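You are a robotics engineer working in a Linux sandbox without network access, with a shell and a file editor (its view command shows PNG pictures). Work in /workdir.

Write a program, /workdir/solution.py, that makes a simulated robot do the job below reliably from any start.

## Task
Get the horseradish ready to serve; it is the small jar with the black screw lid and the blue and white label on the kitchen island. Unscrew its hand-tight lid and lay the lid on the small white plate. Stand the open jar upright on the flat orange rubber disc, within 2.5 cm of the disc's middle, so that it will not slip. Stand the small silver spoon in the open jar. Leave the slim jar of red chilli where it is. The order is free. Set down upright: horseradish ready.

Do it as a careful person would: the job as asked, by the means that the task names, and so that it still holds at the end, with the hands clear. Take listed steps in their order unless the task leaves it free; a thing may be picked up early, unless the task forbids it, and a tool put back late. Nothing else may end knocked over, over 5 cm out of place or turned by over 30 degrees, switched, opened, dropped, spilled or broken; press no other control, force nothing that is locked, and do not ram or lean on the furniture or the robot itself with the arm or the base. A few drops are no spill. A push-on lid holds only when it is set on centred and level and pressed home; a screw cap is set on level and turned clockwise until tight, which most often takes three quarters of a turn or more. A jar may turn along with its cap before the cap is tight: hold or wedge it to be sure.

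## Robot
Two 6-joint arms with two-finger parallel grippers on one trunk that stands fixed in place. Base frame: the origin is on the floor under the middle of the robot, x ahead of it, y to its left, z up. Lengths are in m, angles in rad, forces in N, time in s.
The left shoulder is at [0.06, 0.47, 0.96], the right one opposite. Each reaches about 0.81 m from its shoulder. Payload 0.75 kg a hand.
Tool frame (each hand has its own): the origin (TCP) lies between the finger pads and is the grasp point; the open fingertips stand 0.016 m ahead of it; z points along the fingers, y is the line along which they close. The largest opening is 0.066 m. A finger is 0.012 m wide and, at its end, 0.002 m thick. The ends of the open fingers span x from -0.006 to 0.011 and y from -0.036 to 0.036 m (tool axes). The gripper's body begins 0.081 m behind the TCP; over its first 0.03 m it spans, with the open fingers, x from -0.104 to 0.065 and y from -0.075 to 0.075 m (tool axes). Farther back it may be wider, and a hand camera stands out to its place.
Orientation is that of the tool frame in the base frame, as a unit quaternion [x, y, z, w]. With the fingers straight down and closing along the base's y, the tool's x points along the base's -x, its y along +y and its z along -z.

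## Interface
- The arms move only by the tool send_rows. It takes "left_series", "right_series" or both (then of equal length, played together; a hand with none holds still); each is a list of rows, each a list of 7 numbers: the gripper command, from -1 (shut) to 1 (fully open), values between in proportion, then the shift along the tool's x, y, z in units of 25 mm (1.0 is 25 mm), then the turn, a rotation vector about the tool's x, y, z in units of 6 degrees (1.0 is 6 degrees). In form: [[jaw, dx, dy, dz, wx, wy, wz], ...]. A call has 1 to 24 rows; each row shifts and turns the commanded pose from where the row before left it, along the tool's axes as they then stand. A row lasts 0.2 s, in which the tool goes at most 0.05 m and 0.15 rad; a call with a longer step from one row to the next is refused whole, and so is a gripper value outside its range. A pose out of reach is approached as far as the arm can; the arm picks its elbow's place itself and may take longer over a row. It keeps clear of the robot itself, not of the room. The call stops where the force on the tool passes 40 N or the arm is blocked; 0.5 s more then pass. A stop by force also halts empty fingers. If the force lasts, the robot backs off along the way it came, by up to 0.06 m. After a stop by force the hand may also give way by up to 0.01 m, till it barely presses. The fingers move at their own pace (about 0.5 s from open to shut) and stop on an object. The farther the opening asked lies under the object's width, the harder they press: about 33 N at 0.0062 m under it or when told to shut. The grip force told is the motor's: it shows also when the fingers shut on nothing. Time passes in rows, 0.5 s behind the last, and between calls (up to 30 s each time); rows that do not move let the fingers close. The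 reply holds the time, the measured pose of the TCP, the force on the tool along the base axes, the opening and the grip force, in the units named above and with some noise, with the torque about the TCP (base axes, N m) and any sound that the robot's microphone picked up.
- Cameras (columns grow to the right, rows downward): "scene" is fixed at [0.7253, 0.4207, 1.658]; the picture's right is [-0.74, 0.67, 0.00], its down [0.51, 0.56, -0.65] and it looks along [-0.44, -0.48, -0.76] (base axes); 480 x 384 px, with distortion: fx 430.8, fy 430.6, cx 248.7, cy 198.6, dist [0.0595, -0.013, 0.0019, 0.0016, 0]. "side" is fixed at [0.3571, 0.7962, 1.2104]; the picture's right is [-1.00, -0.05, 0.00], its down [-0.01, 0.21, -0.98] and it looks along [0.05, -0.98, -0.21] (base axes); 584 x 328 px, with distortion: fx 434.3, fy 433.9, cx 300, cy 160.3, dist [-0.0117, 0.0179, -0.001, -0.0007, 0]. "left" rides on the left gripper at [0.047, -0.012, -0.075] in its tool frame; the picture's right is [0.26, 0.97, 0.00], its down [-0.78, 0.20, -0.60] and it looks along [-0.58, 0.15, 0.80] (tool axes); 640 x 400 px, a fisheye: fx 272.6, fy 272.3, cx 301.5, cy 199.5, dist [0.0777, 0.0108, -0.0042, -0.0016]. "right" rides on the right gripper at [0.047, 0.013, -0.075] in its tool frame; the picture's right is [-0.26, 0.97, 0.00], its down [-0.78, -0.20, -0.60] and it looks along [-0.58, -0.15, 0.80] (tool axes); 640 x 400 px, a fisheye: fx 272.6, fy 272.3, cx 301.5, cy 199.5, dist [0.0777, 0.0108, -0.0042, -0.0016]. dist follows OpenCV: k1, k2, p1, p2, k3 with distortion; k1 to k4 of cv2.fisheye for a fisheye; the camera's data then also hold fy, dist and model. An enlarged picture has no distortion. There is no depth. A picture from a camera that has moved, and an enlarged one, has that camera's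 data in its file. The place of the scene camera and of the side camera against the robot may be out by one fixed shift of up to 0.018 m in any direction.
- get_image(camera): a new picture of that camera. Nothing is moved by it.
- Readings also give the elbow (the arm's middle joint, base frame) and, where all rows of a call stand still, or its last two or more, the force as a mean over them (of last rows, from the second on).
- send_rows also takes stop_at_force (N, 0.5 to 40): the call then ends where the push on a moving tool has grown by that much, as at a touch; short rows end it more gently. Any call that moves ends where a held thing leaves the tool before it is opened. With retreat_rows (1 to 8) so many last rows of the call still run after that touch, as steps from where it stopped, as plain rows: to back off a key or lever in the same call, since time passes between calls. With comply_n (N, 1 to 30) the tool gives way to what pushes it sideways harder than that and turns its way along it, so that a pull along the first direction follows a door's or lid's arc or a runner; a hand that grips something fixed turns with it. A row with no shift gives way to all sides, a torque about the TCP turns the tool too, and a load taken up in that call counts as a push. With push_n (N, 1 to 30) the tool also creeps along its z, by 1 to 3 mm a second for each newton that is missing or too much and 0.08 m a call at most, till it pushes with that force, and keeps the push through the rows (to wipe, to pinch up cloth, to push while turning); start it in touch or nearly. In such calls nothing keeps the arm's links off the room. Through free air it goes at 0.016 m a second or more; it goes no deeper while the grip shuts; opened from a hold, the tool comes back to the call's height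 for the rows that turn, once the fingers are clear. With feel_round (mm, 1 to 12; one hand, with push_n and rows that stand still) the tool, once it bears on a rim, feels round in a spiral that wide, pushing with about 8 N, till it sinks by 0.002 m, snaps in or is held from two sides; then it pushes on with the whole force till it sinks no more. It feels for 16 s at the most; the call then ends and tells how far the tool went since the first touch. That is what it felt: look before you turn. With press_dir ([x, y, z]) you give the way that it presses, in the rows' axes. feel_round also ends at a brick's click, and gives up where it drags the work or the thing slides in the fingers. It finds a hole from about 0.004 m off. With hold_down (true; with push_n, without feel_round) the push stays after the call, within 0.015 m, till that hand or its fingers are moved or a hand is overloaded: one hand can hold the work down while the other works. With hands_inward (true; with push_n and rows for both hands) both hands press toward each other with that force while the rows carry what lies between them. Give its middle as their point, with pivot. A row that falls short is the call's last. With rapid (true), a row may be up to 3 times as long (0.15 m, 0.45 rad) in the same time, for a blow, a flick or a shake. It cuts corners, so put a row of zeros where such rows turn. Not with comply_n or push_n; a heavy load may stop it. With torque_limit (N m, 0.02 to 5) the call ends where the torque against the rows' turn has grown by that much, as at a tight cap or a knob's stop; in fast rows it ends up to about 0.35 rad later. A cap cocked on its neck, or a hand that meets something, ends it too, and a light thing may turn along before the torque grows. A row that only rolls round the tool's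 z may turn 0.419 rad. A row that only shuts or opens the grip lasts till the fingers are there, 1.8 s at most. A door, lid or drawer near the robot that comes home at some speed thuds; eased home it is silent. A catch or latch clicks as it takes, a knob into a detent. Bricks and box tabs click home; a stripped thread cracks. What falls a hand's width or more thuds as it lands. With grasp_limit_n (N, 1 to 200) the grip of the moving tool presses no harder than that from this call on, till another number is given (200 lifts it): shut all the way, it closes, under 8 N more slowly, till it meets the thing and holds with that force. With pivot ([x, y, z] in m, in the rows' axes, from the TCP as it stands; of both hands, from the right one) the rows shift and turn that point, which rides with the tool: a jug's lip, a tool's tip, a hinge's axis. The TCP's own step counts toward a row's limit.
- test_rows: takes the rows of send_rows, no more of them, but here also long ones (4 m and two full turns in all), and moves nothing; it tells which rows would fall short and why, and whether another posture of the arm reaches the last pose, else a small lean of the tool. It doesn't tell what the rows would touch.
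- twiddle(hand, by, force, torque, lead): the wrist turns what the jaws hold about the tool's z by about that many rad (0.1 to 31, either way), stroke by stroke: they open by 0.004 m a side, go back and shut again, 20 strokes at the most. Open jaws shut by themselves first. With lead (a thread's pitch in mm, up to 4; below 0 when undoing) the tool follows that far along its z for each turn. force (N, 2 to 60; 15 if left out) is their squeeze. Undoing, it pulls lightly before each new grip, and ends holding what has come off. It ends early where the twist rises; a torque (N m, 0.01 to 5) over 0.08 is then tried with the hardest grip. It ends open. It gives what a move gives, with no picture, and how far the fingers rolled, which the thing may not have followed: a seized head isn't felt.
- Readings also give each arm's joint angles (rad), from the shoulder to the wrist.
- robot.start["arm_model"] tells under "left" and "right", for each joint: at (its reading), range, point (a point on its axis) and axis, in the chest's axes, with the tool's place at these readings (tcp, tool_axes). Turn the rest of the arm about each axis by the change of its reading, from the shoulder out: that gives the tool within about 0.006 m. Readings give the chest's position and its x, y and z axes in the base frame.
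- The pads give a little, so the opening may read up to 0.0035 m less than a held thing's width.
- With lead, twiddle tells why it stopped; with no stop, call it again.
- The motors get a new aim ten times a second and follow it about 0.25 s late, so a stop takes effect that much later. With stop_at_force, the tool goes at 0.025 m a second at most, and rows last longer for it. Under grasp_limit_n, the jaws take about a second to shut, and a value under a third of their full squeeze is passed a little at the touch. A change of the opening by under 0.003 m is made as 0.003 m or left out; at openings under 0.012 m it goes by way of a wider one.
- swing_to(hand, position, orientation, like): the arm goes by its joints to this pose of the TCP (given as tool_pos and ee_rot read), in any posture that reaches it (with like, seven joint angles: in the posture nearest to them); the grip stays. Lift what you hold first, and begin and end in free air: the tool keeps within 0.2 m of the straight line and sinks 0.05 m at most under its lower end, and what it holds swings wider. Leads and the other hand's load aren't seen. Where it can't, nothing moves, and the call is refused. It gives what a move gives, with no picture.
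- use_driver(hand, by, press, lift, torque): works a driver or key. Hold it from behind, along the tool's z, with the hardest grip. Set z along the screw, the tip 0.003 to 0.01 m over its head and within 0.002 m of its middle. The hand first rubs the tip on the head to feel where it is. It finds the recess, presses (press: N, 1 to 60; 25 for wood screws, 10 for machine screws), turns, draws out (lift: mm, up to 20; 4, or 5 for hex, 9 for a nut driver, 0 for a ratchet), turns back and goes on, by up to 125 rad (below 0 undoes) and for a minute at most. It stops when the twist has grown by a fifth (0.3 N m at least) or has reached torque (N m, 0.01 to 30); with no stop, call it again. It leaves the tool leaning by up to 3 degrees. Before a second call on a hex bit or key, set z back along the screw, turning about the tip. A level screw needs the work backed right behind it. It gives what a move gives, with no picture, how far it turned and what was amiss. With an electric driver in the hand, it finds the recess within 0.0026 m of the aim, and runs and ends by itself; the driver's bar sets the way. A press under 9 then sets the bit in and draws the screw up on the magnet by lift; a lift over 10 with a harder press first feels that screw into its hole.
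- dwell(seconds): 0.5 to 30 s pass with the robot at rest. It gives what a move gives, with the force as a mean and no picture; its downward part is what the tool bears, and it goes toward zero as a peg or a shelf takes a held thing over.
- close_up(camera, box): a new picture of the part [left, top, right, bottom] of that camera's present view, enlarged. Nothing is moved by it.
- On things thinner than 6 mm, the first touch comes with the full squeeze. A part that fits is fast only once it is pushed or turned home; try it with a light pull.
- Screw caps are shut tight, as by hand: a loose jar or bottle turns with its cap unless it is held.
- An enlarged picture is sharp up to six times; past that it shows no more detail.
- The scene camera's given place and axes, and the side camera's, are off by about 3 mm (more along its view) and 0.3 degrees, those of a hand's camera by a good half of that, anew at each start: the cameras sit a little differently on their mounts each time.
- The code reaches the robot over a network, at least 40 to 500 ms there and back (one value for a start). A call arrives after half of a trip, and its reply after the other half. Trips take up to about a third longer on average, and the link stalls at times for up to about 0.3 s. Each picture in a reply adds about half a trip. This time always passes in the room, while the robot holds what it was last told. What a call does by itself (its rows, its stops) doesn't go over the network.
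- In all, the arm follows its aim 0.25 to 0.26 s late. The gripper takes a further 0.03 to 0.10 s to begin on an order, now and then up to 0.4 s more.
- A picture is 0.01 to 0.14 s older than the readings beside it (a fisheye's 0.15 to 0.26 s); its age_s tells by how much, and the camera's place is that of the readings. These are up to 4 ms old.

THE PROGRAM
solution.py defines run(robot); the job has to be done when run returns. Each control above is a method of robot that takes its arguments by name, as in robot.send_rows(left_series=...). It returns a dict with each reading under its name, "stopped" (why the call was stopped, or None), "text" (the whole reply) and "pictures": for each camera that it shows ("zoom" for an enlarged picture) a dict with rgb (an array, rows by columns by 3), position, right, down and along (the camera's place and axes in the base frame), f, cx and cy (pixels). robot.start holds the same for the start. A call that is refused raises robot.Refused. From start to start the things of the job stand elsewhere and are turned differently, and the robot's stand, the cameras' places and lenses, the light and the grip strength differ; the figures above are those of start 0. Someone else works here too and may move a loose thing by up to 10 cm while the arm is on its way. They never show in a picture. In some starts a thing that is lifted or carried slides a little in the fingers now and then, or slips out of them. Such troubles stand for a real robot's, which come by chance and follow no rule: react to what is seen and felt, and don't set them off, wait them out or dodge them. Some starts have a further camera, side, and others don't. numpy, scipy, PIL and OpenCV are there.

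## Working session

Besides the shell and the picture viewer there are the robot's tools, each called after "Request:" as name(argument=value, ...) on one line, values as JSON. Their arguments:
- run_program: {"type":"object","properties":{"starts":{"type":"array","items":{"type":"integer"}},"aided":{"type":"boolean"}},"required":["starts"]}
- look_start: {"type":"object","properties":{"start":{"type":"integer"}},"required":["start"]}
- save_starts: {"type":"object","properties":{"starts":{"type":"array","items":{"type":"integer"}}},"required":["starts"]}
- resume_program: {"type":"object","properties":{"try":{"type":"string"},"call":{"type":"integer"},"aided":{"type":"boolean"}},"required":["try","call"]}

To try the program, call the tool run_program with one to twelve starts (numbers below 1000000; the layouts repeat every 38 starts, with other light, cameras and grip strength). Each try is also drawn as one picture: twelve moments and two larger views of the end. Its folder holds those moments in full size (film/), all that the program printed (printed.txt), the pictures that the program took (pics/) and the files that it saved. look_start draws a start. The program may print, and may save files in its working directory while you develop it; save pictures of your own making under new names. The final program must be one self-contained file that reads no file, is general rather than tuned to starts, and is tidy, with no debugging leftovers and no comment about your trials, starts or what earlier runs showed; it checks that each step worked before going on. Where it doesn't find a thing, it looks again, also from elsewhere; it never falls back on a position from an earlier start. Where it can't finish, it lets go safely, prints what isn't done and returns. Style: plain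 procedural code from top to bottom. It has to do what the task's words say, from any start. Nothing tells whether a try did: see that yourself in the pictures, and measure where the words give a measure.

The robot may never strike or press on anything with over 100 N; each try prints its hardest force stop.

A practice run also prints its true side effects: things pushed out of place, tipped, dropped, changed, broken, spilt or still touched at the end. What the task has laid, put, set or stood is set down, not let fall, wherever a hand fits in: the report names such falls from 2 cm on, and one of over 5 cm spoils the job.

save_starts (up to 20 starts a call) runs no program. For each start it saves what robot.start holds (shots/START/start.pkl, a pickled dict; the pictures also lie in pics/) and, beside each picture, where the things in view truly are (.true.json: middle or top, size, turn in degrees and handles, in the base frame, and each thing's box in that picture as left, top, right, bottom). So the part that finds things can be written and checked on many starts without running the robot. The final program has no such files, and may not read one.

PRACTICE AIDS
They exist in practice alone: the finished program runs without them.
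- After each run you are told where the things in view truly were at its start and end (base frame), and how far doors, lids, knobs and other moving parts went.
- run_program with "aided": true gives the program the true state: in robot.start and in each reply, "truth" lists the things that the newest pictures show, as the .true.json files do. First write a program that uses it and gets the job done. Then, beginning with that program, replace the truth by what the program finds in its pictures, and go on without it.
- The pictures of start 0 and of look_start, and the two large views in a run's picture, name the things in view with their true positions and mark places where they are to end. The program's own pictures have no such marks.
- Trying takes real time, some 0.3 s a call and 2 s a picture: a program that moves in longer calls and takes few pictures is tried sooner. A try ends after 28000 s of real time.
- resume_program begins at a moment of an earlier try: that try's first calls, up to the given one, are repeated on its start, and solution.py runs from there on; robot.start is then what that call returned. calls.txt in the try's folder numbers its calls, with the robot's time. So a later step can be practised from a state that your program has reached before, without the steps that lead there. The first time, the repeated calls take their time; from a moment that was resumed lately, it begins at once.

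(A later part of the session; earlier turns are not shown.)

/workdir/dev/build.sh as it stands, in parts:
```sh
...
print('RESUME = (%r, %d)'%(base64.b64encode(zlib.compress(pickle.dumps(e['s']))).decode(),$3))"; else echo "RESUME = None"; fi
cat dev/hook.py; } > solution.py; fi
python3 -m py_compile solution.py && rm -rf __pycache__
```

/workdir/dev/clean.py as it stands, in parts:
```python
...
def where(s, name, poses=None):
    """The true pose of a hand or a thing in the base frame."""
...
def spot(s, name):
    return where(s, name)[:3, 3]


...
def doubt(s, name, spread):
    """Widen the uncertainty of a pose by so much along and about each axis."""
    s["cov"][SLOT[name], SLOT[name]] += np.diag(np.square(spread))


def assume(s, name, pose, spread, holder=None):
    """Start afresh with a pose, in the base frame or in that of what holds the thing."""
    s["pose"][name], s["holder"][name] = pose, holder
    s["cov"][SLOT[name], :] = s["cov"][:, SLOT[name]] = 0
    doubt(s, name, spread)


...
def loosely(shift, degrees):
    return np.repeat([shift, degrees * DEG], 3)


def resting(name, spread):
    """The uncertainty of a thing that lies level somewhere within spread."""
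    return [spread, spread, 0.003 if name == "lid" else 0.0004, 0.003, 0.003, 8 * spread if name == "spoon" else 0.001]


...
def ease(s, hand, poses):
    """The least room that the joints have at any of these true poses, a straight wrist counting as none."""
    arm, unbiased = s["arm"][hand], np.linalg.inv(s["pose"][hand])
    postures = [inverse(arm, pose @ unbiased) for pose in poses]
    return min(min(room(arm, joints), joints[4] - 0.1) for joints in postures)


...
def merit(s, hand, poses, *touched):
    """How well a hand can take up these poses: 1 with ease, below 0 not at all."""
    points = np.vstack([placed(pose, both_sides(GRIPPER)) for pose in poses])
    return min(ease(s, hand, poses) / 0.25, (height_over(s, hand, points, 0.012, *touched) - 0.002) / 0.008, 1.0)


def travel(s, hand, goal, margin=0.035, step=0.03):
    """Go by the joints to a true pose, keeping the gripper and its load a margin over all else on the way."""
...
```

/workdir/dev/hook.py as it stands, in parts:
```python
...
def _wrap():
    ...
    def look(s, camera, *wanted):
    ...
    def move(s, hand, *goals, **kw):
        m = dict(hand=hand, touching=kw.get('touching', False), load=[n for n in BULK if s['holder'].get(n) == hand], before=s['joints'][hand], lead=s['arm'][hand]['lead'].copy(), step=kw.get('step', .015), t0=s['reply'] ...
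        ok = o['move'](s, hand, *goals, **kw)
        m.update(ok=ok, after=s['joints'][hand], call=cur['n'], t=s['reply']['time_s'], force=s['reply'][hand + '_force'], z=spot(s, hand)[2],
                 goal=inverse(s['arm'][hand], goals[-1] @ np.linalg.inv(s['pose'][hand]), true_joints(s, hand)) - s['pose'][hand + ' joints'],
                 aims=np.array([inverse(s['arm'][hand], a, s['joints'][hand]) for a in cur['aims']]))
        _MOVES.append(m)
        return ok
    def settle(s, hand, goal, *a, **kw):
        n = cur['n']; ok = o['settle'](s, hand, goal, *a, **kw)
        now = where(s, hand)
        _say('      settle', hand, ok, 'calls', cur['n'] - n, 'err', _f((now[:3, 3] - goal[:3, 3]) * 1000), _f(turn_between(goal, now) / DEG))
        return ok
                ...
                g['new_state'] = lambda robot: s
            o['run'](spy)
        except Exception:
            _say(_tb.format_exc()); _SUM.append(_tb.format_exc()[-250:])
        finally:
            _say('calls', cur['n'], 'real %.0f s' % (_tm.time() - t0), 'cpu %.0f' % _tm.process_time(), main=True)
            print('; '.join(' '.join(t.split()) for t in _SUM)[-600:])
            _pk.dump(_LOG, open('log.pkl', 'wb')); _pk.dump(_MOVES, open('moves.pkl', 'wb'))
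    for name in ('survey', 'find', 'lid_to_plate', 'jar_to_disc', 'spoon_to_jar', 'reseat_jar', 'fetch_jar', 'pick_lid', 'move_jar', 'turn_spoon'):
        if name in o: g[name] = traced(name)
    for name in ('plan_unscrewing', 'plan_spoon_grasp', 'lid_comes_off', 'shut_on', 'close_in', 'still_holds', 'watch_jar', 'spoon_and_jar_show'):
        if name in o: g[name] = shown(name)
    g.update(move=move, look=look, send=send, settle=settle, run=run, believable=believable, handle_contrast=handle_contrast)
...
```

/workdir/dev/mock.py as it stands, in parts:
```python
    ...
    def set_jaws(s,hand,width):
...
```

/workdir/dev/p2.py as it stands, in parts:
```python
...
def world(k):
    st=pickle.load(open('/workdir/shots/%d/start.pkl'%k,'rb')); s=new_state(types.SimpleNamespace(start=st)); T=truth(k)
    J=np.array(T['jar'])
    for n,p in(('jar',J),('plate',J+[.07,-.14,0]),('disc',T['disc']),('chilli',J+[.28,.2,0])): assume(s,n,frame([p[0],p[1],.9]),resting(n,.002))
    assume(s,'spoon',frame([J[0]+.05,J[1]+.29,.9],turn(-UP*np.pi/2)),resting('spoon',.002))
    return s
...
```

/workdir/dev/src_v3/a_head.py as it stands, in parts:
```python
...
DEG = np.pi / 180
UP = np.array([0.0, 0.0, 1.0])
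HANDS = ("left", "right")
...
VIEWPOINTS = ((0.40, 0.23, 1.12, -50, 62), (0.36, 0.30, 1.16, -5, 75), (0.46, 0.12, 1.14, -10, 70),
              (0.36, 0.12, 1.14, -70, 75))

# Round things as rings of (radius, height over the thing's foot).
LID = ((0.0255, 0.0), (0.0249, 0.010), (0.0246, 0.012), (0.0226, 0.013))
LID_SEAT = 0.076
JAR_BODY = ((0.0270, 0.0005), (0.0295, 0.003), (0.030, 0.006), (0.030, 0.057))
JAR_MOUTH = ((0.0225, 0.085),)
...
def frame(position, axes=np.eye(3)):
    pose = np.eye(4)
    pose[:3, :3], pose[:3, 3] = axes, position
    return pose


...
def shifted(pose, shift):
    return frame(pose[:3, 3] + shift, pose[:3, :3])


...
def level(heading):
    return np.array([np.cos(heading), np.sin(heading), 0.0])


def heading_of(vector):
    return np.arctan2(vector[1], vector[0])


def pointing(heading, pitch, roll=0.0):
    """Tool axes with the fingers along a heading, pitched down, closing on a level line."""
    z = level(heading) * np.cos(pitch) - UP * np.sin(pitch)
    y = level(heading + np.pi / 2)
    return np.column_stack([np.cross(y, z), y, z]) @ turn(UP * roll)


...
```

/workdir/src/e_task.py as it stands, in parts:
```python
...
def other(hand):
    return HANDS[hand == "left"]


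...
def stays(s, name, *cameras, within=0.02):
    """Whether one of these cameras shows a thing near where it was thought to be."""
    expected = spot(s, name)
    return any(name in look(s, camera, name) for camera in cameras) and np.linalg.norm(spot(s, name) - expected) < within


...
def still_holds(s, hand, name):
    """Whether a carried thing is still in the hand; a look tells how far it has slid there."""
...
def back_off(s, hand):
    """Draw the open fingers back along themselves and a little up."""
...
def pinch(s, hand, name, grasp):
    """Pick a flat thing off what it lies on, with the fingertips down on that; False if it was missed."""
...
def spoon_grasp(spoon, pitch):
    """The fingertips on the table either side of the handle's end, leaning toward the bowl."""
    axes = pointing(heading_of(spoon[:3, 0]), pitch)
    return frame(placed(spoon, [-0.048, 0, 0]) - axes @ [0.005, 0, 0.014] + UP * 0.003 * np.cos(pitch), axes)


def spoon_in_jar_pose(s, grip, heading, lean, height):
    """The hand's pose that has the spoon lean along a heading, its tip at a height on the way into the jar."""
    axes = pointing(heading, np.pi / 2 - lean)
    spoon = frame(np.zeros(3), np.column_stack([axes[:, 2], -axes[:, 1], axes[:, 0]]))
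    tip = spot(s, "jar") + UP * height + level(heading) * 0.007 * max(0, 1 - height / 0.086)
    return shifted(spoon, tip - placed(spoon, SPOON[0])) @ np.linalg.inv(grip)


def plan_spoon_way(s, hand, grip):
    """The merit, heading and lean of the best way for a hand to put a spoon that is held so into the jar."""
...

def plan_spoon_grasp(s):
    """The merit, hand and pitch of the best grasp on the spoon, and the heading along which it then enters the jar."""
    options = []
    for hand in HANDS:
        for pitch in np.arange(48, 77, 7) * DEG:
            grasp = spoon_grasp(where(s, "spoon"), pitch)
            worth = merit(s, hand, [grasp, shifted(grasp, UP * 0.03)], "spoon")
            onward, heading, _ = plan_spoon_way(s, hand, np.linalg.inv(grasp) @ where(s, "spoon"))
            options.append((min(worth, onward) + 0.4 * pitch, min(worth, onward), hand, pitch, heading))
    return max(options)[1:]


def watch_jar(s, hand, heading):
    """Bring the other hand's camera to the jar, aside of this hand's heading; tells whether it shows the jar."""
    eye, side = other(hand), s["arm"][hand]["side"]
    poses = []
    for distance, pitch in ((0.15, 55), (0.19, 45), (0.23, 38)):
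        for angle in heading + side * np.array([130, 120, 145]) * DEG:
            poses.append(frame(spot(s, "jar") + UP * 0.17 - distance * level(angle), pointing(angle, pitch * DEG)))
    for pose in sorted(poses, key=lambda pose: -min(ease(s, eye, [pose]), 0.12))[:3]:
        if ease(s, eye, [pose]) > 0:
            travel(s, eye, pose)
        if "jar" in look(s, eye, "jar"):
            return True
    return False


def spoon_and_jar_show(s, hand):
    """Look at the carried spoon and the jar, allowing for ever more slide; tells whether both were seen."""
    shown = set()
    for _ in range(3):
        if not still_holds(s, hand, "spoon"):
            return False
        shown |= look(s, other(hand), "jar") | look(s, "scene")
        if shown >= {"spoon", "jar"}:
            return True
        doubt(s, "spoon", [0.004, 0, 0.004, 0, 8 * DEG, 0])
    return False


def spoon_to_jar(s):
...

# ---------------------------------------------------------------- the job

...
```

```bash
cd /workdir && for r in runs/011_start*; do echo $r; awk '/== spoon_to_jar/{f=1} f&&/shut_on -> True/{g=1} g&&/^L/{print}' $r/log.txt | head -8 | sed -e 's/plate[+-][0-9]* //; s/disc[+-][0-9]* //; s/lid[+-][0-9]* //; s/chill[+-][0-9]* //; s/inn\[[^]]*\]//' | cut -c1-130 | tail -6; done | head -90
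```

```text
runs/011_start39
L37 #112 t251 r | ojar+65/15/67 spoon+70/49 |  ERR jar[5.0 -1.6 0.7] t0 spoon[5.0 -0.6 2.0] t89
L38 #113 t251 s | ojar+46/38/49 spoon-43/42 |  ERR jar[5.0 -1.7 0.7] t0 spoon[5.0 -0.7 1.0] t89
L39 #115 t257 l |  |  ERR jar[5.0 -1.7 0.7] t0 spoon[5.1 -1.5 2.2] t89
L40 #116 t257 r | ojar+61/14/57 spoon+85/46 |  ERR jar[5.0 -1.6 0.7] t0 spoon[5.3 -2.2 2.1] t89
L41 #117 t257 s | ojar+50/34/41 spoon-18/13 |  ERR jar[4.9 -1.7 0.7] t0 spoon[5.3 -2.2 1.1] t89
L43 #122 t272 s | ojar+38/35/51 handle 0.64 |  ERR jar[4.8 -1.7 0.7] t0
runs/011_start41
L44 #124 t286 r | ojar+66/25/59 spoon+80/33 |  ERR jar[4.5 -2.8 0.9] t0 spoon[1.0 -7.2 4.3] t91
L45 #125 t286 s | ojar-26/0/21 spoon-19/32 |  ERR jar[4.6 -2.8 0.9] t0 spoon[1.0 -7.2 4.3] t91
L46 #130 t298 l | spoon-30/49 |  ERR jar[4.6 -2.8 0.9] t0 spoon[1.1 -7.9 4.0] t86
L47 #131 t298 r | ojar+68/22/41 spoon+74/55 |  ERR jar[4.6 -2.8 0.9] t0 spoon[1.4 -4.9 3.9] t86
L48 #132 t298 s | ojar- spoon-30/27 |  ERR jar[4.6 -2.8 0.9] t0 spoon[1.4 -4.8 3.9] t86
L50 #137 t314 s | ojar-35/5/39 handle 0.25 |  ERR jar[4.6 -2.8 0.9] t0
runs/011_start44
L37 #107 t230 r | ojar+61/10/69 spoon+84/54 |  ERR jar[-3.6 -7.8 0.5] t0 spoon[-2.3 -4.3 2.1] t90
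L38 #108 t230 s | ojar+47/38/83 spoon+54/51 |  ERR jar[-3.7 -7.7 0.6] t0 spoon[-2.8 -7.0 4.1] t90
L39 #110 t238 l | spoon-30/41 |  ERR jar[-3.9 -7.6 0.6] t0 spoon[-2.7 -6.7 4.3] t86
L40 #111 t238 r | ojar+63/8/67 spoon+70/68 |  ERR jar[-3.8 -7.7 0.6] t0 spoon[-2.6 -6.3 2.8] t86
L41 #112 t238 s | ojar+49/28/69 spoon-4/71 |  ERR jar[-4.0 -7.7 0.6] t0 spoon[-2.8 -5.3 1.8] t86
L43 #117 t254 s | ojar+38/31/58 handle 0.05 |  ERR jar[-4.2 -7.7 0.7] t0
runs/011_start46
L37 #100 t268 r | ojar+52/9/50 spoon+89/55 |  ERR jar[3.3 -1.1 0.5] t0 spoon[3.8 -0.7 1.8] t89
L38 #101 t268 s | ojar+51/49/51 spoon-25/25 |  ERR jar[3.2 -1.0 0.5] t0 spoon[3.7 -0.6 1.9] t89
L39 #103 t279 l | |  ERR jar[3.0 -0.8 0.5] t0 spoon[2.6 -0.1 1.5] t88
L40 #104 t279 r | ojar+60/14/54 spoon+85/61 |  ERR jar[3.0 -0.8 0.6] t0 spoon[3.1 -0.5 1.5] t88
L41 #105 t279 s | ojar+60/42/17 spoon-1/25 |  ERR jar[3.0 -1.0 0.7] t0 spoon[3.2 0.5 0.5] t88
L43 #110 t297 s | ojar+54/39/49 handle 0.48 |  ERR jar[3.0 -0.8 0.7] t0
runs/011_start48
L43 #134 t316 r | ojar+71/8/66 spoon+66/45 |  ERR jar[2.7 -0.0 0.7] t0 spoon[1.3 -0.1 0.4] t100
L44 #135 t316 s | ojar-22/2/46 spoon-14/28 |  ERR jar[2.7 -0.0 0.7] t0 spoon[1.3 -0.1 0.4] t100
L45 #142 t334 l |  |  ERR jar[2.7 -0.0 0.7] t0 spoon[2.1 0.7 1.1] t100
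L46 #143 t334 r | ojar+65/10/71 spoon+83/36 |  ERR jar[2.7 -0.1 0.7] t0 spoon[1.8 1.3 0.6] t100
L47 #144 t334 s | ojar+29/53/26 spoon-10/19 |  ERR jar[2.7 -0.2 0.7] t0 spoon[1.8 1.3 -0.3] t100
L49 #149 t349 s | ojar+36/45/63 handle 0.00 |  ERR jar[2.9 -0.2 0.7] t0
runs/011_start52
L43 #126 t265 r | ojar+63/25/57 |  ERR jar[1.7 -7.9 0.8] t0 spoon[1.0 -3.1 2.5] t104
L44 #127 t265 s | ojar+86/47/58 |  ERR jar[1.7 -8.2 0.9] t0 spoon[0.8 -4.3 1.5] t104
L45 #128 t265 l | spoon-37/29 |  ERR jar[1.7 -8.2 0.9] t0 spoon[0.8 -4.3 1.5] t104
L46 #129 t265 r | ojar+57/22/64 |  ERR jar[1.7 -8.1 0.9] t0 spoon[0.9 -4.2 1.5] t104
L47 #130 t265 s | ojar+81/48/57 |  ERR jar[1.7 -8.3 1.0] t0 spoon[0.8 -4.4 1.5] t105
L48 #131 t265 l | spoon-24/49 |  ERR jar[1.7 -8.3 1.0] t0 spoon[0.8 -4.4 1.5] t105
runs/011_start53
L45 #119 t280 r | ojar+46/32/39 |  ERR jar[-0.2 -0.8 0.9] t0 spoon[-4.4 -0.3 2.9] t90
L46 #120 t280 s | ojar-34/8/35 spoon-26/22 |  ERR jar[-0.2 -0.7 0.9] t0 spoon[-4.4 -0.3 3.0] t90
L47 #121 t280 l |  |  ERR jar[-0.2 -0.7 0.9] t0 spoon[-4.4 -0.3 2.0] t90
L48 #122 t280 r | ojar+64/21/27 |  ERR jar[-0.1 -0.6 0.9] t0 spoon[-4.3 -0.2 2.0] t90
L49 #123 t280 s | ojar-32/8/32 spoon-30/24 |  ERR jar[-0.1 -0.6 0.9] t0 spoon[-4.3 -0.2 2.0] t90
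L50 #124 t280 l |  |  ERR jar[-0.1 -0.6 0.9] t0 spoon[-4.3 -0.2 2.0] t90
runs/011_start57
L37 #108 t251 r | ojar+68/52/74 spoon+85/54 |  ERR jar[0.1 -1.1 0.5] t0 spoon[-1.5 -2.6 2.9] t90
L38 #109 t251 s | ojar+53/37/76 |  ERR jar[-0.1 -1.2 0.5] t0 spoon[-1.6 -2.6 3.0] t90
L39 #112 t259 l | |  ERR jar[-0.3 -1.3 0.5] t0 spoon[-1.4 -2.8 3.9] t89
L40 #113 t259 r | ojar+72/52/45 spoon+81/35 |  ERR jar[-0.2 -1.4 0.5] t0 spoon[-1.3 -3.4 3.3] t89
L41 #114 t259 s | ojar+47/35/77 |  ERR jar[-0.2 -1.4 0.5] t0 spoon[-1.3 -3.4 3.3] t89
L43 #119 t273 s | ojar+54/41/67 handle 0.03 |  ERR jar[-0.3 -1.4 0.5] t0
runs/011_start65
L43 #135 t326 r | ojar+66/10/54 spoon+70/53 |  ERR jar[0.1 1.8 0.3] t0 spoon[-0.3 1.6 1.6] t100
L44 #136 t326 s | ojar+48/68/47 |  ERR jar[0.4 1.8 0.3] t0 spoon[-0.1 1.5 0.6] t100
L45 #138 t335 l |  |  ERR jar[0.4 1.8 0.3] t0 spoon[0.1 1.8 2.6] t99
L46 #139 t335 r | ojar+56/8/54 spoon+84/47 |  ERR jar[0.4 1.7 0.2] t0 spoon[-0.0 1.4 1.5] t99
L47 #140 t335 s | ojar+57/62/52 spoon-25/26 |  ERR jar[0.5 1.7 0.2] t0 spoon[0.0 1.3 0.5] t99
L49 #145 t352 s | ojar+64/66/42 handle 0.00 |  ERR jar[0.5 1.8 0.2] t0
runs/011_start66
L39 #118 t297 r | ojar+67/19/70 spoon+81/56 |  ERR jar[-1.0 0.8 1.0] t0 spoon[-1.0 -0.0 2.3] t90
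L40 #119 t297 s | ojar+58/25/50 |  ERR jar[-1.1 1.0 1.0] t0 spoon[-1.1 0.1 2.3] t90
L41 #126 t315 l |  |  ERR jar[-1.1 1.0 1.0] t0 spoon[-1.0 0.2 2.2] t91
L42 #127 t315 r | ojar+68/22/60 spoon+93/45 |  ERR jar[-1.0 1.0 1.0] t0 spoon[-1.2 1.0 1.8] t91
L43 #128 t315 s | ojar+57/28/50 |  ERR jar[-1.1 1.2 1.0] t0 spoon[-1.3 0.1 0.8] t91
L45 #133 t332 s | ojar+63/25/56 handle 0.39 |  ERR jar[-1.1 1.2 1.0] t0
runs/011_start70
L42 #114 t255 r | ojar+42/6/62 spoon+80/59 |  ERR jar[1.7 -2.2 0.3] t0 spoon[2.8 -0.8 1.6] t89
L43 #115 t255 s | ojar+48/37/58 |  ERR jar[1.5 -2.4 0.3] t0 spoon[2.7 -0.9 0.6] t89
L44 #117 t263 l | |  ERR jar[1.5 -2.4 0.3] t0 spoon[2.6 -1.1 1.7] t89
L45 #118 t263 r | ojar+55/6/67 spoon+64/67 |  ERR jar[1.6 -2.2 0.3] t0 spoon[2.7 -1.8 1.5] t89
L46 #119 t263 s | ojar+55/46/46 spoon-14/36 |  ERR jar[1.6 -2.5 0.3] t0 spoon[2.6 -1.9 2.5] t89
L48 #124 t276 s | ojar+42/64/34 handle 0.05 |  ERR jar[1.6 -2.5 0.3] t0
runs/011_start74
L41 #128 t278 r | ojar+44/45/25 spoon+69/56 |  ERR jar[-1.8 3.3 0.6] t0 spoon[-1.9 4.2 2.5] t90
L42 #129 t278 s | ojar+48/31/38 spoon+83/64 |  ERR jar[-1.8 3.3 0.6] t0 spoon[-1.8 5.0 1.4] t90
L43 #131 t285 l |  |  ERR jar[-1.8 3.3 0.6] t0 spoon[-1.1 4.9 3.5] t89
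L44 #132 t285 r | ojar+44/44/42 spoon+64/49 |  ERR jar[-1.9 3.3 0.6] t0 spoon[-0.9 4.2 2.7] t89
L45 #133 t285 s | ojar+32/30/51 spoon+48/49 |  ERR jar[-1.9 3.4 0.6] t0 spoon[-1.0 3.2 2.6] t89
L47 #138 t301 s | ojar+32/30/37 handle 0.23 |  ERR jar[-1.9 3.4 0.6] t0
```

```bash
cd /workdir && mkdir -p dev/src_v4 && cp src/*.py dev/src_v4/ && python3 - <<'EOF'
import re
p='src/e_task.py'; t=open(p).read()
a=t.index('def plan_spoon_grasp'); b=t.index('# ---------------------------------------------------------------- the job')
new='''def plan_spoon_grasp(s):
    """The merit, hand and pitch of the best grasp on the spoon."""
    options = []
    for hand in HANDS:
        for pitch in np.arange(48, 77, 7) * DEG:
            grasp = spoon_grasp(where(s, "spoon"), pitch)
            onward = plan_spoon_way(s, hand, np.linalg.inv(grasp) @ where(s, "spoon"))[0]
            worth = min(merit(s, hand, [grasp, shifted(grasp, UP * 0.03)], "spoon"), onward)
            options.append((worth + 0.4 * pitch, worth, hand, pitch))
    return max(options)[1:]


def watch_poses(s, eye, heading):
    """Poses, the easiest first, from which a hand sees the jar and a spoon that nears it along a heading."""
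    poses = []
    for aside, distance, pitch in WATCH_POINTS:
        angle = heading - s["arm"][eye]["side"] * aside * DEG
        poses.append(frame(spot(s, "jar") + UP * 0.17 - distance * level(angle), pointing(angle, pitch * DEG)))
    poses.sort(key=lambda pose: -min(ease(s, eye, [pose]), 0.12))
    return [pose for pose in poses if ease(s, eye, [pose]) > 0] or poses


def spoon_and_jar_show(s, hand):
    """Look at the carried spoon and the jar, allowing for ever more slide; tells whether both were seen."""
    shown = set()
    for _ in range(3):
        if not still_holds(s, hand, "spoon"):
            return False
        shown |= look(s, other(hand), "jar") | look(s, "scene")
        if shown >= {"spoon", "jar"}:
            return True
        doubt(s, "spoon", [0.004, 0, 0.004, 0, 8 * DEG, 0])
    return False


def line_up_spoon(s, hand, attempt):
    """Bring the spoon's tip over the jar's mouth as the other hand watches; gives the way down, or None."""
    def pose_at(height):
        return spoon_in_jar_pose(s, s["pose"]["spoon"], heading, lean, height)

    _, heading, lean = plan_spoon_way(s, hand, s["pose"]["spoon"])
    poses = watch_poses(s, other(hand), heading)
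    travel(s, other(hand), poses[attempt % len(poses)])
    if not stays(s, "jar", other(hand)):
        return None
    expected = spot(s, "jar")
    travel(s, hand, shifted(pose_at(0.105), -0.04 * level(heading)), margin=0.025, step=0.02)
    for allowed in (0.0, 0.004, 0.004, 0.005, 0.007):
        if not spoon_and_jar_show(s, hand) or np.linalg.norm(spot(s, "jar") - expected) > 0.02:
            break
        if np.linalg.norm(pose_at(0.098)[:3, 3] - spot(s, hand)) < allowed:
            return [pose_at(height) for height in (0.092, 0.07, 0.05, 0.03, 0.005)]
        settle(s, hand, pose_at(0.098), 0.002)
    return None


def spoon_to_jar(s):
    """Pinch the end of the spoon's handle, line its tip up over the jar's mouth, and lower it to the bottom."""
    worth, hand, pitch = plan_spoon_grasp(s)
    if worth < -0.1 or not pinch(s, hand, "spoon", lambda spoon: spoon_grasp(spoon, pitch)):
        return
    for attempt in range(5):
        way_down = line_up_spoon(s, hand, attempt)
        if way_down:
            move(s, hand, *way_down, step=0.006, touching=True)
            set_jaws(s, hand, 0.03)
            assume(s, "spoon", frame(UP * 0.13), loosely(0.001, 1), "jar")
            back_off(s, hand)
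        if s["holder"].get("spoon") != hand:
            break


'''
open(p,'w').write(t[:a]+new+t[b:])
p='src/a_head.py'; t=open(p).read()
t=t.replace('''              (0.36, 0.12, 1.14, -70, 75))
''','''              (0.36, 0.12, 1.14, -70, 75))
# Places from which one hand watches the other bring the spoon: the angle between their headings,
# the distance from the jar and the pitch.
WATCH_POINTS = ((130, 0.15, 55), (55, 0.19, 45), (145, 0.19, 45), (120, 0.19, 45), (65, 0.17, 50), (50, 0.23, 38),
                (130, 0.23, 38))
''')
open(p,'w').write(t)
p='dev/hook.py'; t=open(p).read()
t=t.replace("'watch_jar', ","").replace("'move_jar', 'turn_spoon'","'line_up_spoon'")
open(p,'w').write(t)
EOF
dev/build.sh quiet && cd dev && cat > p4.py <<'EOF'
from p2 import *
for k in range(38):
    s=world(k); assume(s,'lid',frame(spot(s,'plate')+UP*.005),resting('lid',.002)); assume(s,'jar',frame(spot(s,'disc')+UP*.003),resting('jar',.002))
    w,hand,pitch=plan_spoon_grasp(s); g=spoon_grasp(where(s,'spoon'),pitch)
    _,h,lean=plan_spoon_way(s,hand,np.linalg.inv(g)@where(s,'spoon'))
    P=watch_poses(s,other(hand),h)
    d=lambda p:'%d/%.2f'%(round((heading_of(p[:3,2])-h)/DEG),np.linalg.norm((p[:3,3]-spot(s,'jar'))[:2]))
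    if d(P[0])!='130/0.15' or len(P)<7: print(k,spot(s,'jar')[:2].round(2),'%.2f'%w,hand,round(pitch/DEG),'h',round(h/DEG),round(lean/DEG),len(P),d(P[0]),'%.2f'%ease(s,other(hand),P[:1]),d(P[1]))
EOF
export OMP_NUM_THREADS=1; python3 p4.py; (python3 mock.py 0 > /tmp/m0 & python3 mock.py 1 > /tmp/m1; wait); cat /tmp/m0 /tmp/m1
```

```text
4 [0.6 0.1] 1.00 left 76 h -60 0 2 120/0.19 0.49 130/0.23
5 [0.6 0.1] 1.00 left 76 h -60 0 2 120/0.19 0.51 130/0.23
6 [0.5 0.1] 1.00 left 76 h -60 0 5 130/0.15 0.57 145/0.19
7 [0.4 0. ] 1.00 left 76 h -70 0 5 130/0.15 0.79 145/0.19
8 [0.6 0.1] 1.00 left 76 h -60 0 2 120/0.19 0.41 130/0.23
9 [0.6 0. ] 0.97 left 76 h -55 0 5 55/0.19 0.14 120/0.19
10 [ 0.6 -0.1] 1.00 left 76 h -30 10 4 55/0.19 0.61 120/0.19
12 [0.4 0. ] 1.00 left 76 h -65 0 5 130/0.15 0.72 145/0.19
14 [ 0.6 -0.1] 1.00 left 69 h -30 15 3 55/0.19 0.61 65/0.17
15 [ 0.6 -0. ] 0.99 left 76 h -25 0 3 55/0.19 0.62 65/0.17
17 [0.6 0.1] 1.00 left 76 h -60 0 4 130/0.15 0.23 145/0.19
18 [0.6 0.1] 1.00 left 76 h -60 0 3 120/0.19 0.52 130/0.23
19 [0.5 0. ] 1.00 left 76 h -65 0 5 130/0.15 0.69 145/0.19
20 [0.6 0. ] 1.00 left 76 h -60 0 5 130/0.15 0.33 145/0.19
21 [0.5 0.1] 1.00 left 76 h -60 0 4 130/0.15 0.40 145/0.19
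22 [0.5 0.1] 1.00 left 76 h -60 0 5 130/0.15 0.44 145/0.19
23 [0.4 0.1] 1.00 left 76 h -60 0 5 130/0.15 0.62 145/0.19
24 [0.5 0.1] 1.00 left 76 h -60 0 5 130/0.15 0.52 145/0.19
26 [0.6 0. ] 1.00 left 76 h -60 0 4 130/0.15 0.15 120/0.19
28 [0.6 0. ] 1.00 left 76 h -60 0 4 120/0.19 0.56 130/0.23
30 [0.5 0. ] 1.00 left 76 h -65 0 6 130/0.15 0.67 145/0.19
31 [0.5 0.1] 1.00 left 76 h -60 0 5 130/0.15 0.54 145/0.19
32 [0.6 0.1] 1.00 left 76 h -60 0 2 120/0.19 0.46 130/0.23
33 [0.6 0.1] 1.00 left 76 h -60 0 4 130/0.15 0.19 145/0.19
34 [0.6 0.1] 1.00 left 76 h -60 0 2 120/0.19 0.48 130/0.23
35 [0.6 0.1] 1.00 left 76 h -60 0 5 130/0.15 0.23 145/0.19
36 [0.6 0.1] 1.00 left 76 h -60 0 2 120/0.19 0.46 130/0.23
37 [0.6 0.1] 1.00 left 76 h -60 0 2 120/0.19 0.44 130/0.23
0 L J S; 2 L J S; 4 L J S; 6 L J S; 8 L J S; 10 L J fetch_jar S; 12 L J S; 14 L J fetch_jar S; 16 L J S; 18 L J S; 20 L J S; 22 L J S; 24 L J S; 26 L J S; 28 L J S; 30 L J S; 32 L J S; 34 L J S; 36 L J S; 1 L J S; 3 L J S; 5 L J S; 7 L J S; 9 L J S; 11 L J S; 13 L J S; 15 L J S; 17 L J S; 19 L J S; 21 L J S; 23 L J S; 25 L J S; 27 L J fetch_jar S; 29 L J S; 31 L J S; 33 L J S; 35 L J S; 37 L J S; 
```

Request:
run_program(starts=[52,53,47,86,42,56,54,58,60,62,64,68], aided=true)

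```text
start 52: the program ran to its end; ended at 339 s after 165 calls; force stops 0; side effects: none; picture: runs/012_start52/film.png
truly, at the start (base frame, m): horseradish jar middle [0.47, -0.15, 0.943], turned 180.0 degrees; rubber jar ring middle [0.619, -0.071, 0.901], turned -35.0 degrees; coffee spoon middle [0.52, 0.14, 0.903], turned -90.0 degrees; mustard jar top [0.47, -0.15, 0.904], turned 180.0 degrees; lid middle [0.47, -0.15, 0.983], turned 180.0 degrees; small plate middle [0.54, -0.29, 0.911], turned 180.0 degrees
truly, at the end (base frame, m): horseradish jar middle [0.619, -0.07, 0.946], turned 180.0 degrees; rubber jar ring middle [0.619, -0.071, 0.901], turned -35.0 degrees; coffee spoon middle [0.616, -0.067, 0.967], turned -54.0 degrees; mustard jar top [0.619, -0.07, 0.907], turned 180.0 degrees; lid middle [0.542, -0.29, 0.911], turned 74.0 degrees; small plate middle [0.541, -0.29, 0.911], turned 180.0 degrees; herb jar middle [0.75, 0.05, 0.942], turned 180.0 degrees
truly, parts that move: right stool seat slides from 0 (shut) to 140 (open) mm: 135 at the start, 135 to 135 on the way, 135 at the end
== lid_to_plate #5; == jar_to_disc #87; == fetch_jar #87; == spoon_to_jar #116; ** #119 spoon MOVED [520.0 140.0 903.0] [495.0 51.0 903.0] yaw -90.0 tilt 0; close_in -> False; == find left spoon #127; == spoon_to_jar #128; == line_up_spoon left #141; calls 165 real 1145 s cpu 84

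start 53: the program ran to its end; ended at 285 s after 128 calls; force stops 0; side effects: none; picture: runs/012_start53/film.png
truly, at the start (base frame, m): horseradish jar middle [0.42, -0.1, 0.943], turned 180.0 degrees; rubber jar ring middle [0.613, -0.011, 0.901], turned -14.0 degrees; coffee spoon middle [0.47, 0.19, 0.903], turned -90.0 degrees; mustard jar top [0.42, -0.1, 0.904], turned 180.0 degrees; lid middle [0.42, -0.1, 0.983], turned 180.0 degrees; small plate middle [0.49, -0.24, 0.911], turned 180.0 degrees
truly, at the end (base frame, m): horseradish jar middle [0.614, -0.013, 0.946], turned -145.0 degrees; rubber jar ring middle [0.613, -0.011, 0.901], turned -14.0 degrees; coffee spoon middle [0.617, -0.016, 0.966], turned 126.0 degrees; mustard jar top [0.614, -0.013, 0.907], turned -145.0 degrees; lid middle [0.491, -0.241, 0.911], turned 117.0 degrees; small plate middle [0.49, -0.24, 0.911], turned -180.0 degrees; herb jar middle [0.7, 0.1, 0.942], turned 180.0 degrees
truly, parts that move: right stool seat slides from 0 (shut) to 140 (open) mm: 135 at the start, 135 to 135 on the way, 135 at the end
== lid_to_plate #5; == jar_to_disc #73; == spoon_to_jar #91; == line_up_spoon left #105; calls 128 real 981 s cpu 64

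start 47: the program ran to its end; ended at 382 s after 159 calls; force stops 0; side effects: none; picture: runs/012_start47/film.png
truly, at the start (base frame, m): horseradish jar middle [0.52, -0.1, 0.943], turned 180.0 degrees; rubber jar ring middle [0.63, 0.008, 0.901], turned 163.0 degrees; coffee spoon middle [0.57, 0.19, 0.903], turned -90.0 degrees; mustard jar top [0.52, -0.1, 0.904], turned 180.0 degrees; lid middle [0.52, -0.1, 0.983], turned 180.0 degrees
truly, at the end (base frame, m): horseradish jar middle [0.632, 0.006, 0.946], turned -160.0 degrees; rubber jar ring middle [0.63, 0.008, 0.901], turned 163.0 degrees; coffee spoon middle [0.632, 0.011, 0.967], turned -79.0 degrees; mustard jar top [0.632, 0.006, 0.907], turned -160.0 degrees; lid middle [0.594, -0.24, 0.911], turned 96.0 degrees; small plate middle [0.59, -0.24, 0.911], turned 180.0 degrees
truly, parts that move: right stool seat slides from 0 (shut) to 140 (open) mm: 135 at the start, 135 to 135 on the way, 135 at the end
== lid_to_plate #6; == jar_to_disc #94; == spoon_to_jar #111; ** #114 spoon MOVED [570.0 190.0 903.0] [538.0 130.0 903.0] yaw -89.0 tilt 0; close_in -> False; == find left spoon #122; == spoon_to_jar #123; == line_up_spoon left #138; calls 159 real 1274 s cpu 79

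start 86: the program ran to its end; ended at 322 s after 141 calls; force stops 0; side effects: none; picture: runs/012_start86/film.png
truly, at the start (base frame, m): horseradish jar middle [0.47, -0.15, 0.943], turned -180.0 degrees; rubber jar ring middle [0.579, -0.081, 0.901], turned 35.0 degrees; coffee spoon middle [0.52, 0.14, 0.903], turned -90.0 degrees; mustard jar top [0.47, -0.15, 0.904], turned -180.0 degrees; lid middle [0.47, -0.15, 0.983], turned 180.0 degrees
truly, at the end (base frame, m): horseradish jar middle [0.581, -0.081, 0.946], turned 180.0 degrees; rubber jar ring middle [0.579, -0.081, 0.901], turned 35.0 degrees; coffee spoon middle [0.579, -0.077, 0.967], turned -59.0 degrees; mustard jar top [0.581, -0.081, 0.907], turned 180.0 degrees; lid middle [0.541, -0.294, 0.911], turned 75.0 degrees; small plate middle [0.54, -0.29, 0.911], turned 180.0 degrees; herb jar middle [0.75, 0.05, 0.942], turned -180.0 degrees
truly, parts that move: right stool seat slides from 0 (shut) to 140 (open) mm: 135 at the start, 135 to 135 on the way, 135 at the end
== lid_to_plate #6; == jar_to_disc #80; == fetch_jar #80; == spoon_to_jar #104; == line_up_spoon left #117; calls 141 real 1106 s cpu 71

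start 42: the program ran to its end; ended at 295 s after 125 calls; force stops 0; side effects: none; picture: runs/012_start42/film.png
truly, at the start (base frame, m): horseradish jar middle [0.42, -0.1, 0.943], turned 180.0 degrees; rubber jar ring middle [0.599, 0.091, 0.901], turned -132.0 degrees; coffee spoon middle [0.47, 0.19, 0.903], turned -90.0 degrees; mustard jar top [0.42, -0.1, 0.904], turned 180.0 degrees; lid middle [0.42, -0.1, 0.983], turned 180.0 degrees; small plate middle [0.49, -0.24, 0.911], turned 180.0 degrees
truly, at the end (base frame, m): horseradish jar middle [0.602, 0.089, 0.946], turned -174.0 degrees; rubber jar ring middle [0.599, 0.091, 0.901], turned -132.0 degrees; coffee spoon middle [0.605, 0.085, 0.966], turned 125.0 degrees; mustard jar top [0.602, 0.089, 0.907], turned -174.0 degrees; lid middle [0.489, -0.24, 0.911], turned 116.0 degrees; small plate middle [0.49, -0.24, 0.911], turned -180.0 degrees; herb jar middle [0.7, 0.1, 0.942], turned 180.0 degrees
truly, parts that move: right stool seat slides from 0 (shut) to 140 (open) mm: 135 at the start, 135 to 135 on the way, 135 at the end
== lid_to_plate #5; == jar_to_disc #70; == spoon_to_jar #89; == line_up_spoon left #103; calls 125 real 1012 s cpu 60

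start 56: the program ran to its end; ended at 258 s after 124 calls; force stops 0; side effects: none; picture: runs/012_start56/film.png
truly, at the start (base frame, m): horseradish jar middle [0.42, -0.1, 0.943], turned -180.0 degrees; rubber jar ring middle [0.572, 0.112, 0.901], turned -106.0 degrees; coffee spoon middle [0.47, 0.19, 0.903], turned -90.0 degrees; mustard jar top [0.42, -0.1, 0.904], turned -180.0 degrees; lid middle [0.42, -0.1, 0.983], turned 180.0 degrees; small plate middle [0.49, -0.24, 0.911], turned -180.0 degrees
truly, at the end (base frame, m): horseradish jar middle [0.573, 0.11, 0.946], turned -180.0 degrees; rubber jar ring middle [0.572, 0.112, 0.901], turned -106.0 degrees; coffee spoon middle [0.578, 0.097, 0.974], turned 94.0 degrees; mustard jar top [0.573, 0.11, 0.907], turned -180.0 degrees; lid middle [0.489, -0.239, 0.911], turned 116.0 degrees; small plate middle [0.488, -0.241, 0.911], turned 180.0 degrees; herb jar middle [0.7, 0.1, 0.942], turned -180.0 degrees
truly, parts that move: right stool seat slides from 0 (shut) to 140 (open) mm: 135 at the start, 135 to 135 on the way, 135 at the end
== lid_to_plate #5; == jar_to_disc #72; == spoon_to_jar #89; == line_up_spoon left #103; calls 124 real 924 s cpu 64

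start 54: the program ran to its end; ended at 286 s after 141 calls; force stops 1, the hardest at 40 N; side effects: none; picture: runs/012_start54/film.png
truly, at the start (base frame, m): horseradish jar middle [0.47, -0.15, 0.943], turned -180.0 degrees; rubber jar ring middle [0.568, -0.011, 0.901], turned 163.0 degrees; coffee spoon middle [0.52, 0.14, 0.903], turned -90.0 degrees; mustard jar top [0.47, -0.15, 0.904], turned -180.0 degrees; lid middle [0.47, -0.15, 0.983], turned 180.0 degrees; small plate middle [0.54, -0.29, 0.911], turned -180.0 degrees
truly, at the end (base frame, m): horseradish jar middle [0.567, -0.013, 0.946], turned -163.0 degrees; rubber jar ring middle [0.568, -0.011, 0.901], turned 163.0 degrees; coffee spoon middle [0.566, -0.008, 0.967], turned -93.0 degrees; mustard jar top [0.567, -0.013, 0.907], turned -163.0 degrees; lid middle [0.538, -0.291, 0.911], turned 122.0 degrees; small plate middle [0.54, -0.29, 0.911], turned 180.0 degrees; herb jar middle [0.75, 0.05, 0.942], turned -180.0 degrees
truly, parts that move: right stool seat slides from 0 (shut) to 140 (open) mm: 135 at the start, 135 to 135 on the way, 135 at the end
== lid_to_plate #5; >> #58 STOP row 7 (right hand): the force on the tool passed its limit at 40; lid_comes_off -> False; == jar_to_disc #84; == spoon_to_jar #105; == line_up_spoon left #118; ** #134 spoon MOVED [574.0 -27.0 974.0] [566.0 -8.0 967.0] yaw -93.0 tilt 120; calls 141 real 1057 s cpu 66

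start 58: the program ran to its end; ended at 310 s after 135 calls; force stops 0; side effects: none; picture: runs/012_start58/film.png
truly, at the start (base frame, m): horseradish jar middle [0.42, -0.1, 0.943], turned 180.0 degrees; rubber jar ring middle [0.578, 0.022, 0.901], turned 78.0 degrees; coffee spoon middle [0.47, 0.19, 0.903], turned -90.0 degrees; mustard jar top [0.42, -0.1, 0.904], turned 180.0 degrees; lid middle [0.42, -0.1, 0.983], turned 180.0 degrees; small plate middle [0.49, -0.24, 0.911], turned 180.0 degrees
truly, at the end (base frame, m): horseradish jar middle [0.58, 0.021, 0.946], turned -164.0 degrees; rubber jar ring middle [0.578, 0.022, 0.901], turned 78.0 degrees; coffee spoon middle [0.581, 0.016, 0.967], turned 102.0 degrees; mustard jar top [0.58, 0.021, 0.907], turned -164.0 degrees; lid middle [0.489, -0.24, 0.911], turned 119.0 degrees; small plate middle [0.489, -0.241, 0.911], turned 180.0 degrees; herb jar middle [0.7, 0.1, 0.942], turned 180.0 degrees
truly, parts that move: right stool seat slides from 0 (shut) to 140 (open) mm: 135 at the start, 135 to 135 on the way, 135 at the end
== lid_to_plate #5; == reseat_jar #32; == jar_to_disc #84; == spoon_to_jar #101; == line_up_spoon left #113; calls 135 real 1077 s cpu 61

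start 60: the program ran to its end; ended at 249 s after 119 calls; force stops 0; side effects: none; picture: runs/012_start60/film.png
truly, at the start (base frame, m): horseradish jar middle [0.42, -0.1, 0.943], turned -180.0 degrees; rubber jar ring middle [0.527, 0.053, 0.901], turned -17.0 degrees; coffee spoon middle [0.47, 0.19, 0.903], turned -90.0 degrees; mustard jar top [0.42, -0.1, 0.904], turned -180.0 degrees; lid middle [0.42, -0.1, 0.983], turned 180.0 degrees; small plate middle [0.49, -0.24, 0.911], turned -180.0 degrees
truly, at the end (base frame, m): horseradish jar middle [0.528, 0.051, 0.946], turned -179.0 degrees; rubber jar ring middle [0.527, 0.053, 0.901], turned -17.0 degrees; coffee spoon middle [0.53, 0.047, 0.966], turned 121.0 degrees; mustard jar top [0.528, 0.051, 0.907], turned -179.0 degrees; lid middle [0.489, -0.238, 0.911], turned 119.0 degrees; small plate middle [0.49, -0.24, 0.911], turned 180.0 degrees; herb jar middle [0.7, 0.1, 0.942], turned -180.0 degrees
truly, parts that move: right stool seat slides from 0 (shut) to 140 (open) mm: 135 at the start, 135 to 135 on the way, 135 at the end
== lid_to_plate #5; == jar_to_disc #69; == spoon_to_jar #86; == line_up_spoon left #98; calls 119 real 891 s cpu 61

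start 62: the program ran to its end; ended at 335 s after 132 calls; force stops 0; side effects: mustard jar tipped; picture: runs/012_start62/film.png
truly, at the start (base frame, m): horseradish jar middle [0.47, -0.1, 0.943], turned -180.0 degrees; rubber jar ring middle [0.493, 0.059, 0.901], turned 4.0 degrees; coffee spoon middle [0.52, 0.19, 0.903], turned -90.0 degrees; mustard jar top [0.47, -0.1, 0.904], turned -180.0 degrees; lid middle [0.47, -0.1, 0.983], turned 180.0 degrees; small plate middle [0.54, -0.24, 0.911], turned -180.0 degrees
truly, at the end (base frame, m): horseradish jar middle [0.479, -0.109, 0.93], turned -156.0 degrees; rubber jar ring middle [0.493, 0.059, 0.901], turned 4.0 degrees; coffee spoon middle [0.52, 0.19, 0.903], turned -90.0 degrees; mustard jar top [0.463, -0.073, 0.93], turned -156.0 degrees; lid middle [0.538, -0.238, 0.911], turned 89.0 degrees; small plate middle [0.54, -0.24, 0.911], turned 180.0 degrees; herb jar middle [0.75, 0.1, 0.942], turned -180.0 degrees
truly, parts that move: right stool seat slides from 0 (shut) to 140 (open) mm: 135 at the start, 135 to 135 on the way, 135 at the end
Not done: the jar is not on the disc.
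Not done: the spoon is not in the jar.
== lid_to_plate #5; == jar_to_disc #72; ** #91 jar MOVED [483.0 -117.0 932.0] [479.0 -109.0 930.0] yaw -156.0 tilt 90; == find right jar #98; calls 132 real 1309 s cpu 96

start 64: the program ran to its end; ended at 297 s after 134 calls; force stops 0; side effects: none; picture: runs/012_start64/film.png
truly, at the start (base frame, m): horseradish jar middle [0.47, -0.15, 0.943], turned -180.0 degrees; rubber jar ring middle [0.615, 0.016, 0.901], turned 47.0 degrees; coffee spoon middle [0.52, 0.14, 0.903], turned -90.0 degrees; mustard jar top [0.47, -0.15, 0.904], turned -180.0 degrees; lid middle [0.47, -0.15, 0.983], turned 180.0 degrees; small plate middle [0.54, -0.29, 0.911], turned -180.0 degrees
truly, at the end (base frame, m): horseradish jar middle [0.617, 0.016, 0.946], turned -174.0 degrees; rubber jar ring middle [0.615, 0.016, 0.901], turned 47.0 degrees; coffee spoon middle [0.623, 0.003, 0.974], turned 103.0 degrees; mustard jar top [0.617, 0.016, 0.907], turned -174.0 degrees; lid middle [0.54, -0.287, 0.911], turned 81.0 degrees; small plate middle [0.54, -0.29, 0.911], turned 180.0 degrees; herb jar middle [0.75, 0.05, 0.942], turned -180.0 degrees
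truly, parts that move: right stool seat slides from 0 (shut) to 140 (open) mm: 135 at the start, 135 to 135 on the way, 135 at the end
== lid_to_plate #5; == jar_to_disc #73; == spoon_to_jar #94; == line_up_spoon left #112; calls 134 real 1017 s cpu 62

start 68: the program ran to its end; ended at 264 s after 116 calls; force stops 0; side effects: none; picture: runs/012_start68/film.png
truly, at the start (base frame, m): horseradish jar middle [0.42, -0.1, 0.943], turned -180.0 degrees; rubber jar ring middle [0.479, 0.01, 0.901], turned 174.0 degrees; coffee spoon middle [0.47, 0.19, 0.903], turned -90.0 degrees; mustard jar top [0.42, -0.1, 0.904], turned -180.0 degrees; lid middle [0.42, -0.1, 0.983], turned 180.0 degrees; small plate middle [0.49, -0.24, 0.911], turned -180.0 degrees
truly, at the end (base frame, m): horseradish jar middle [0.481, 0.008, 0.946], turned -163.0 degrees; rubber jar ring middle [0.479, 0.01, 0.901], turned 174.0 degrees; coffee spoon middle [0.489, -0.004, 0.974], turned 141.0 degrees; mustard jar top [0.481, 0.008, 0.907], turned -163.0 degrees; lid middle [0.493, -0.237, 0.911], turned 116.0 degrees; small plate middle [0.49, -0.24, 0.911], turned 180.0 degrees; herb jar middle [0.7, 0.1, 0.942], turned -180.0 degrees
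truly, parts that move: right stool seat slides from 0 (shut) to 140 (open) mm: 135 at the start, 135 to 135 on the way, 135 at the end
== lid_to_plate #5; == jar_to_disc #66; == spoon_to_jar #82; == line_up_spoon left #95; calls 116 real 944 s cpu 66
```

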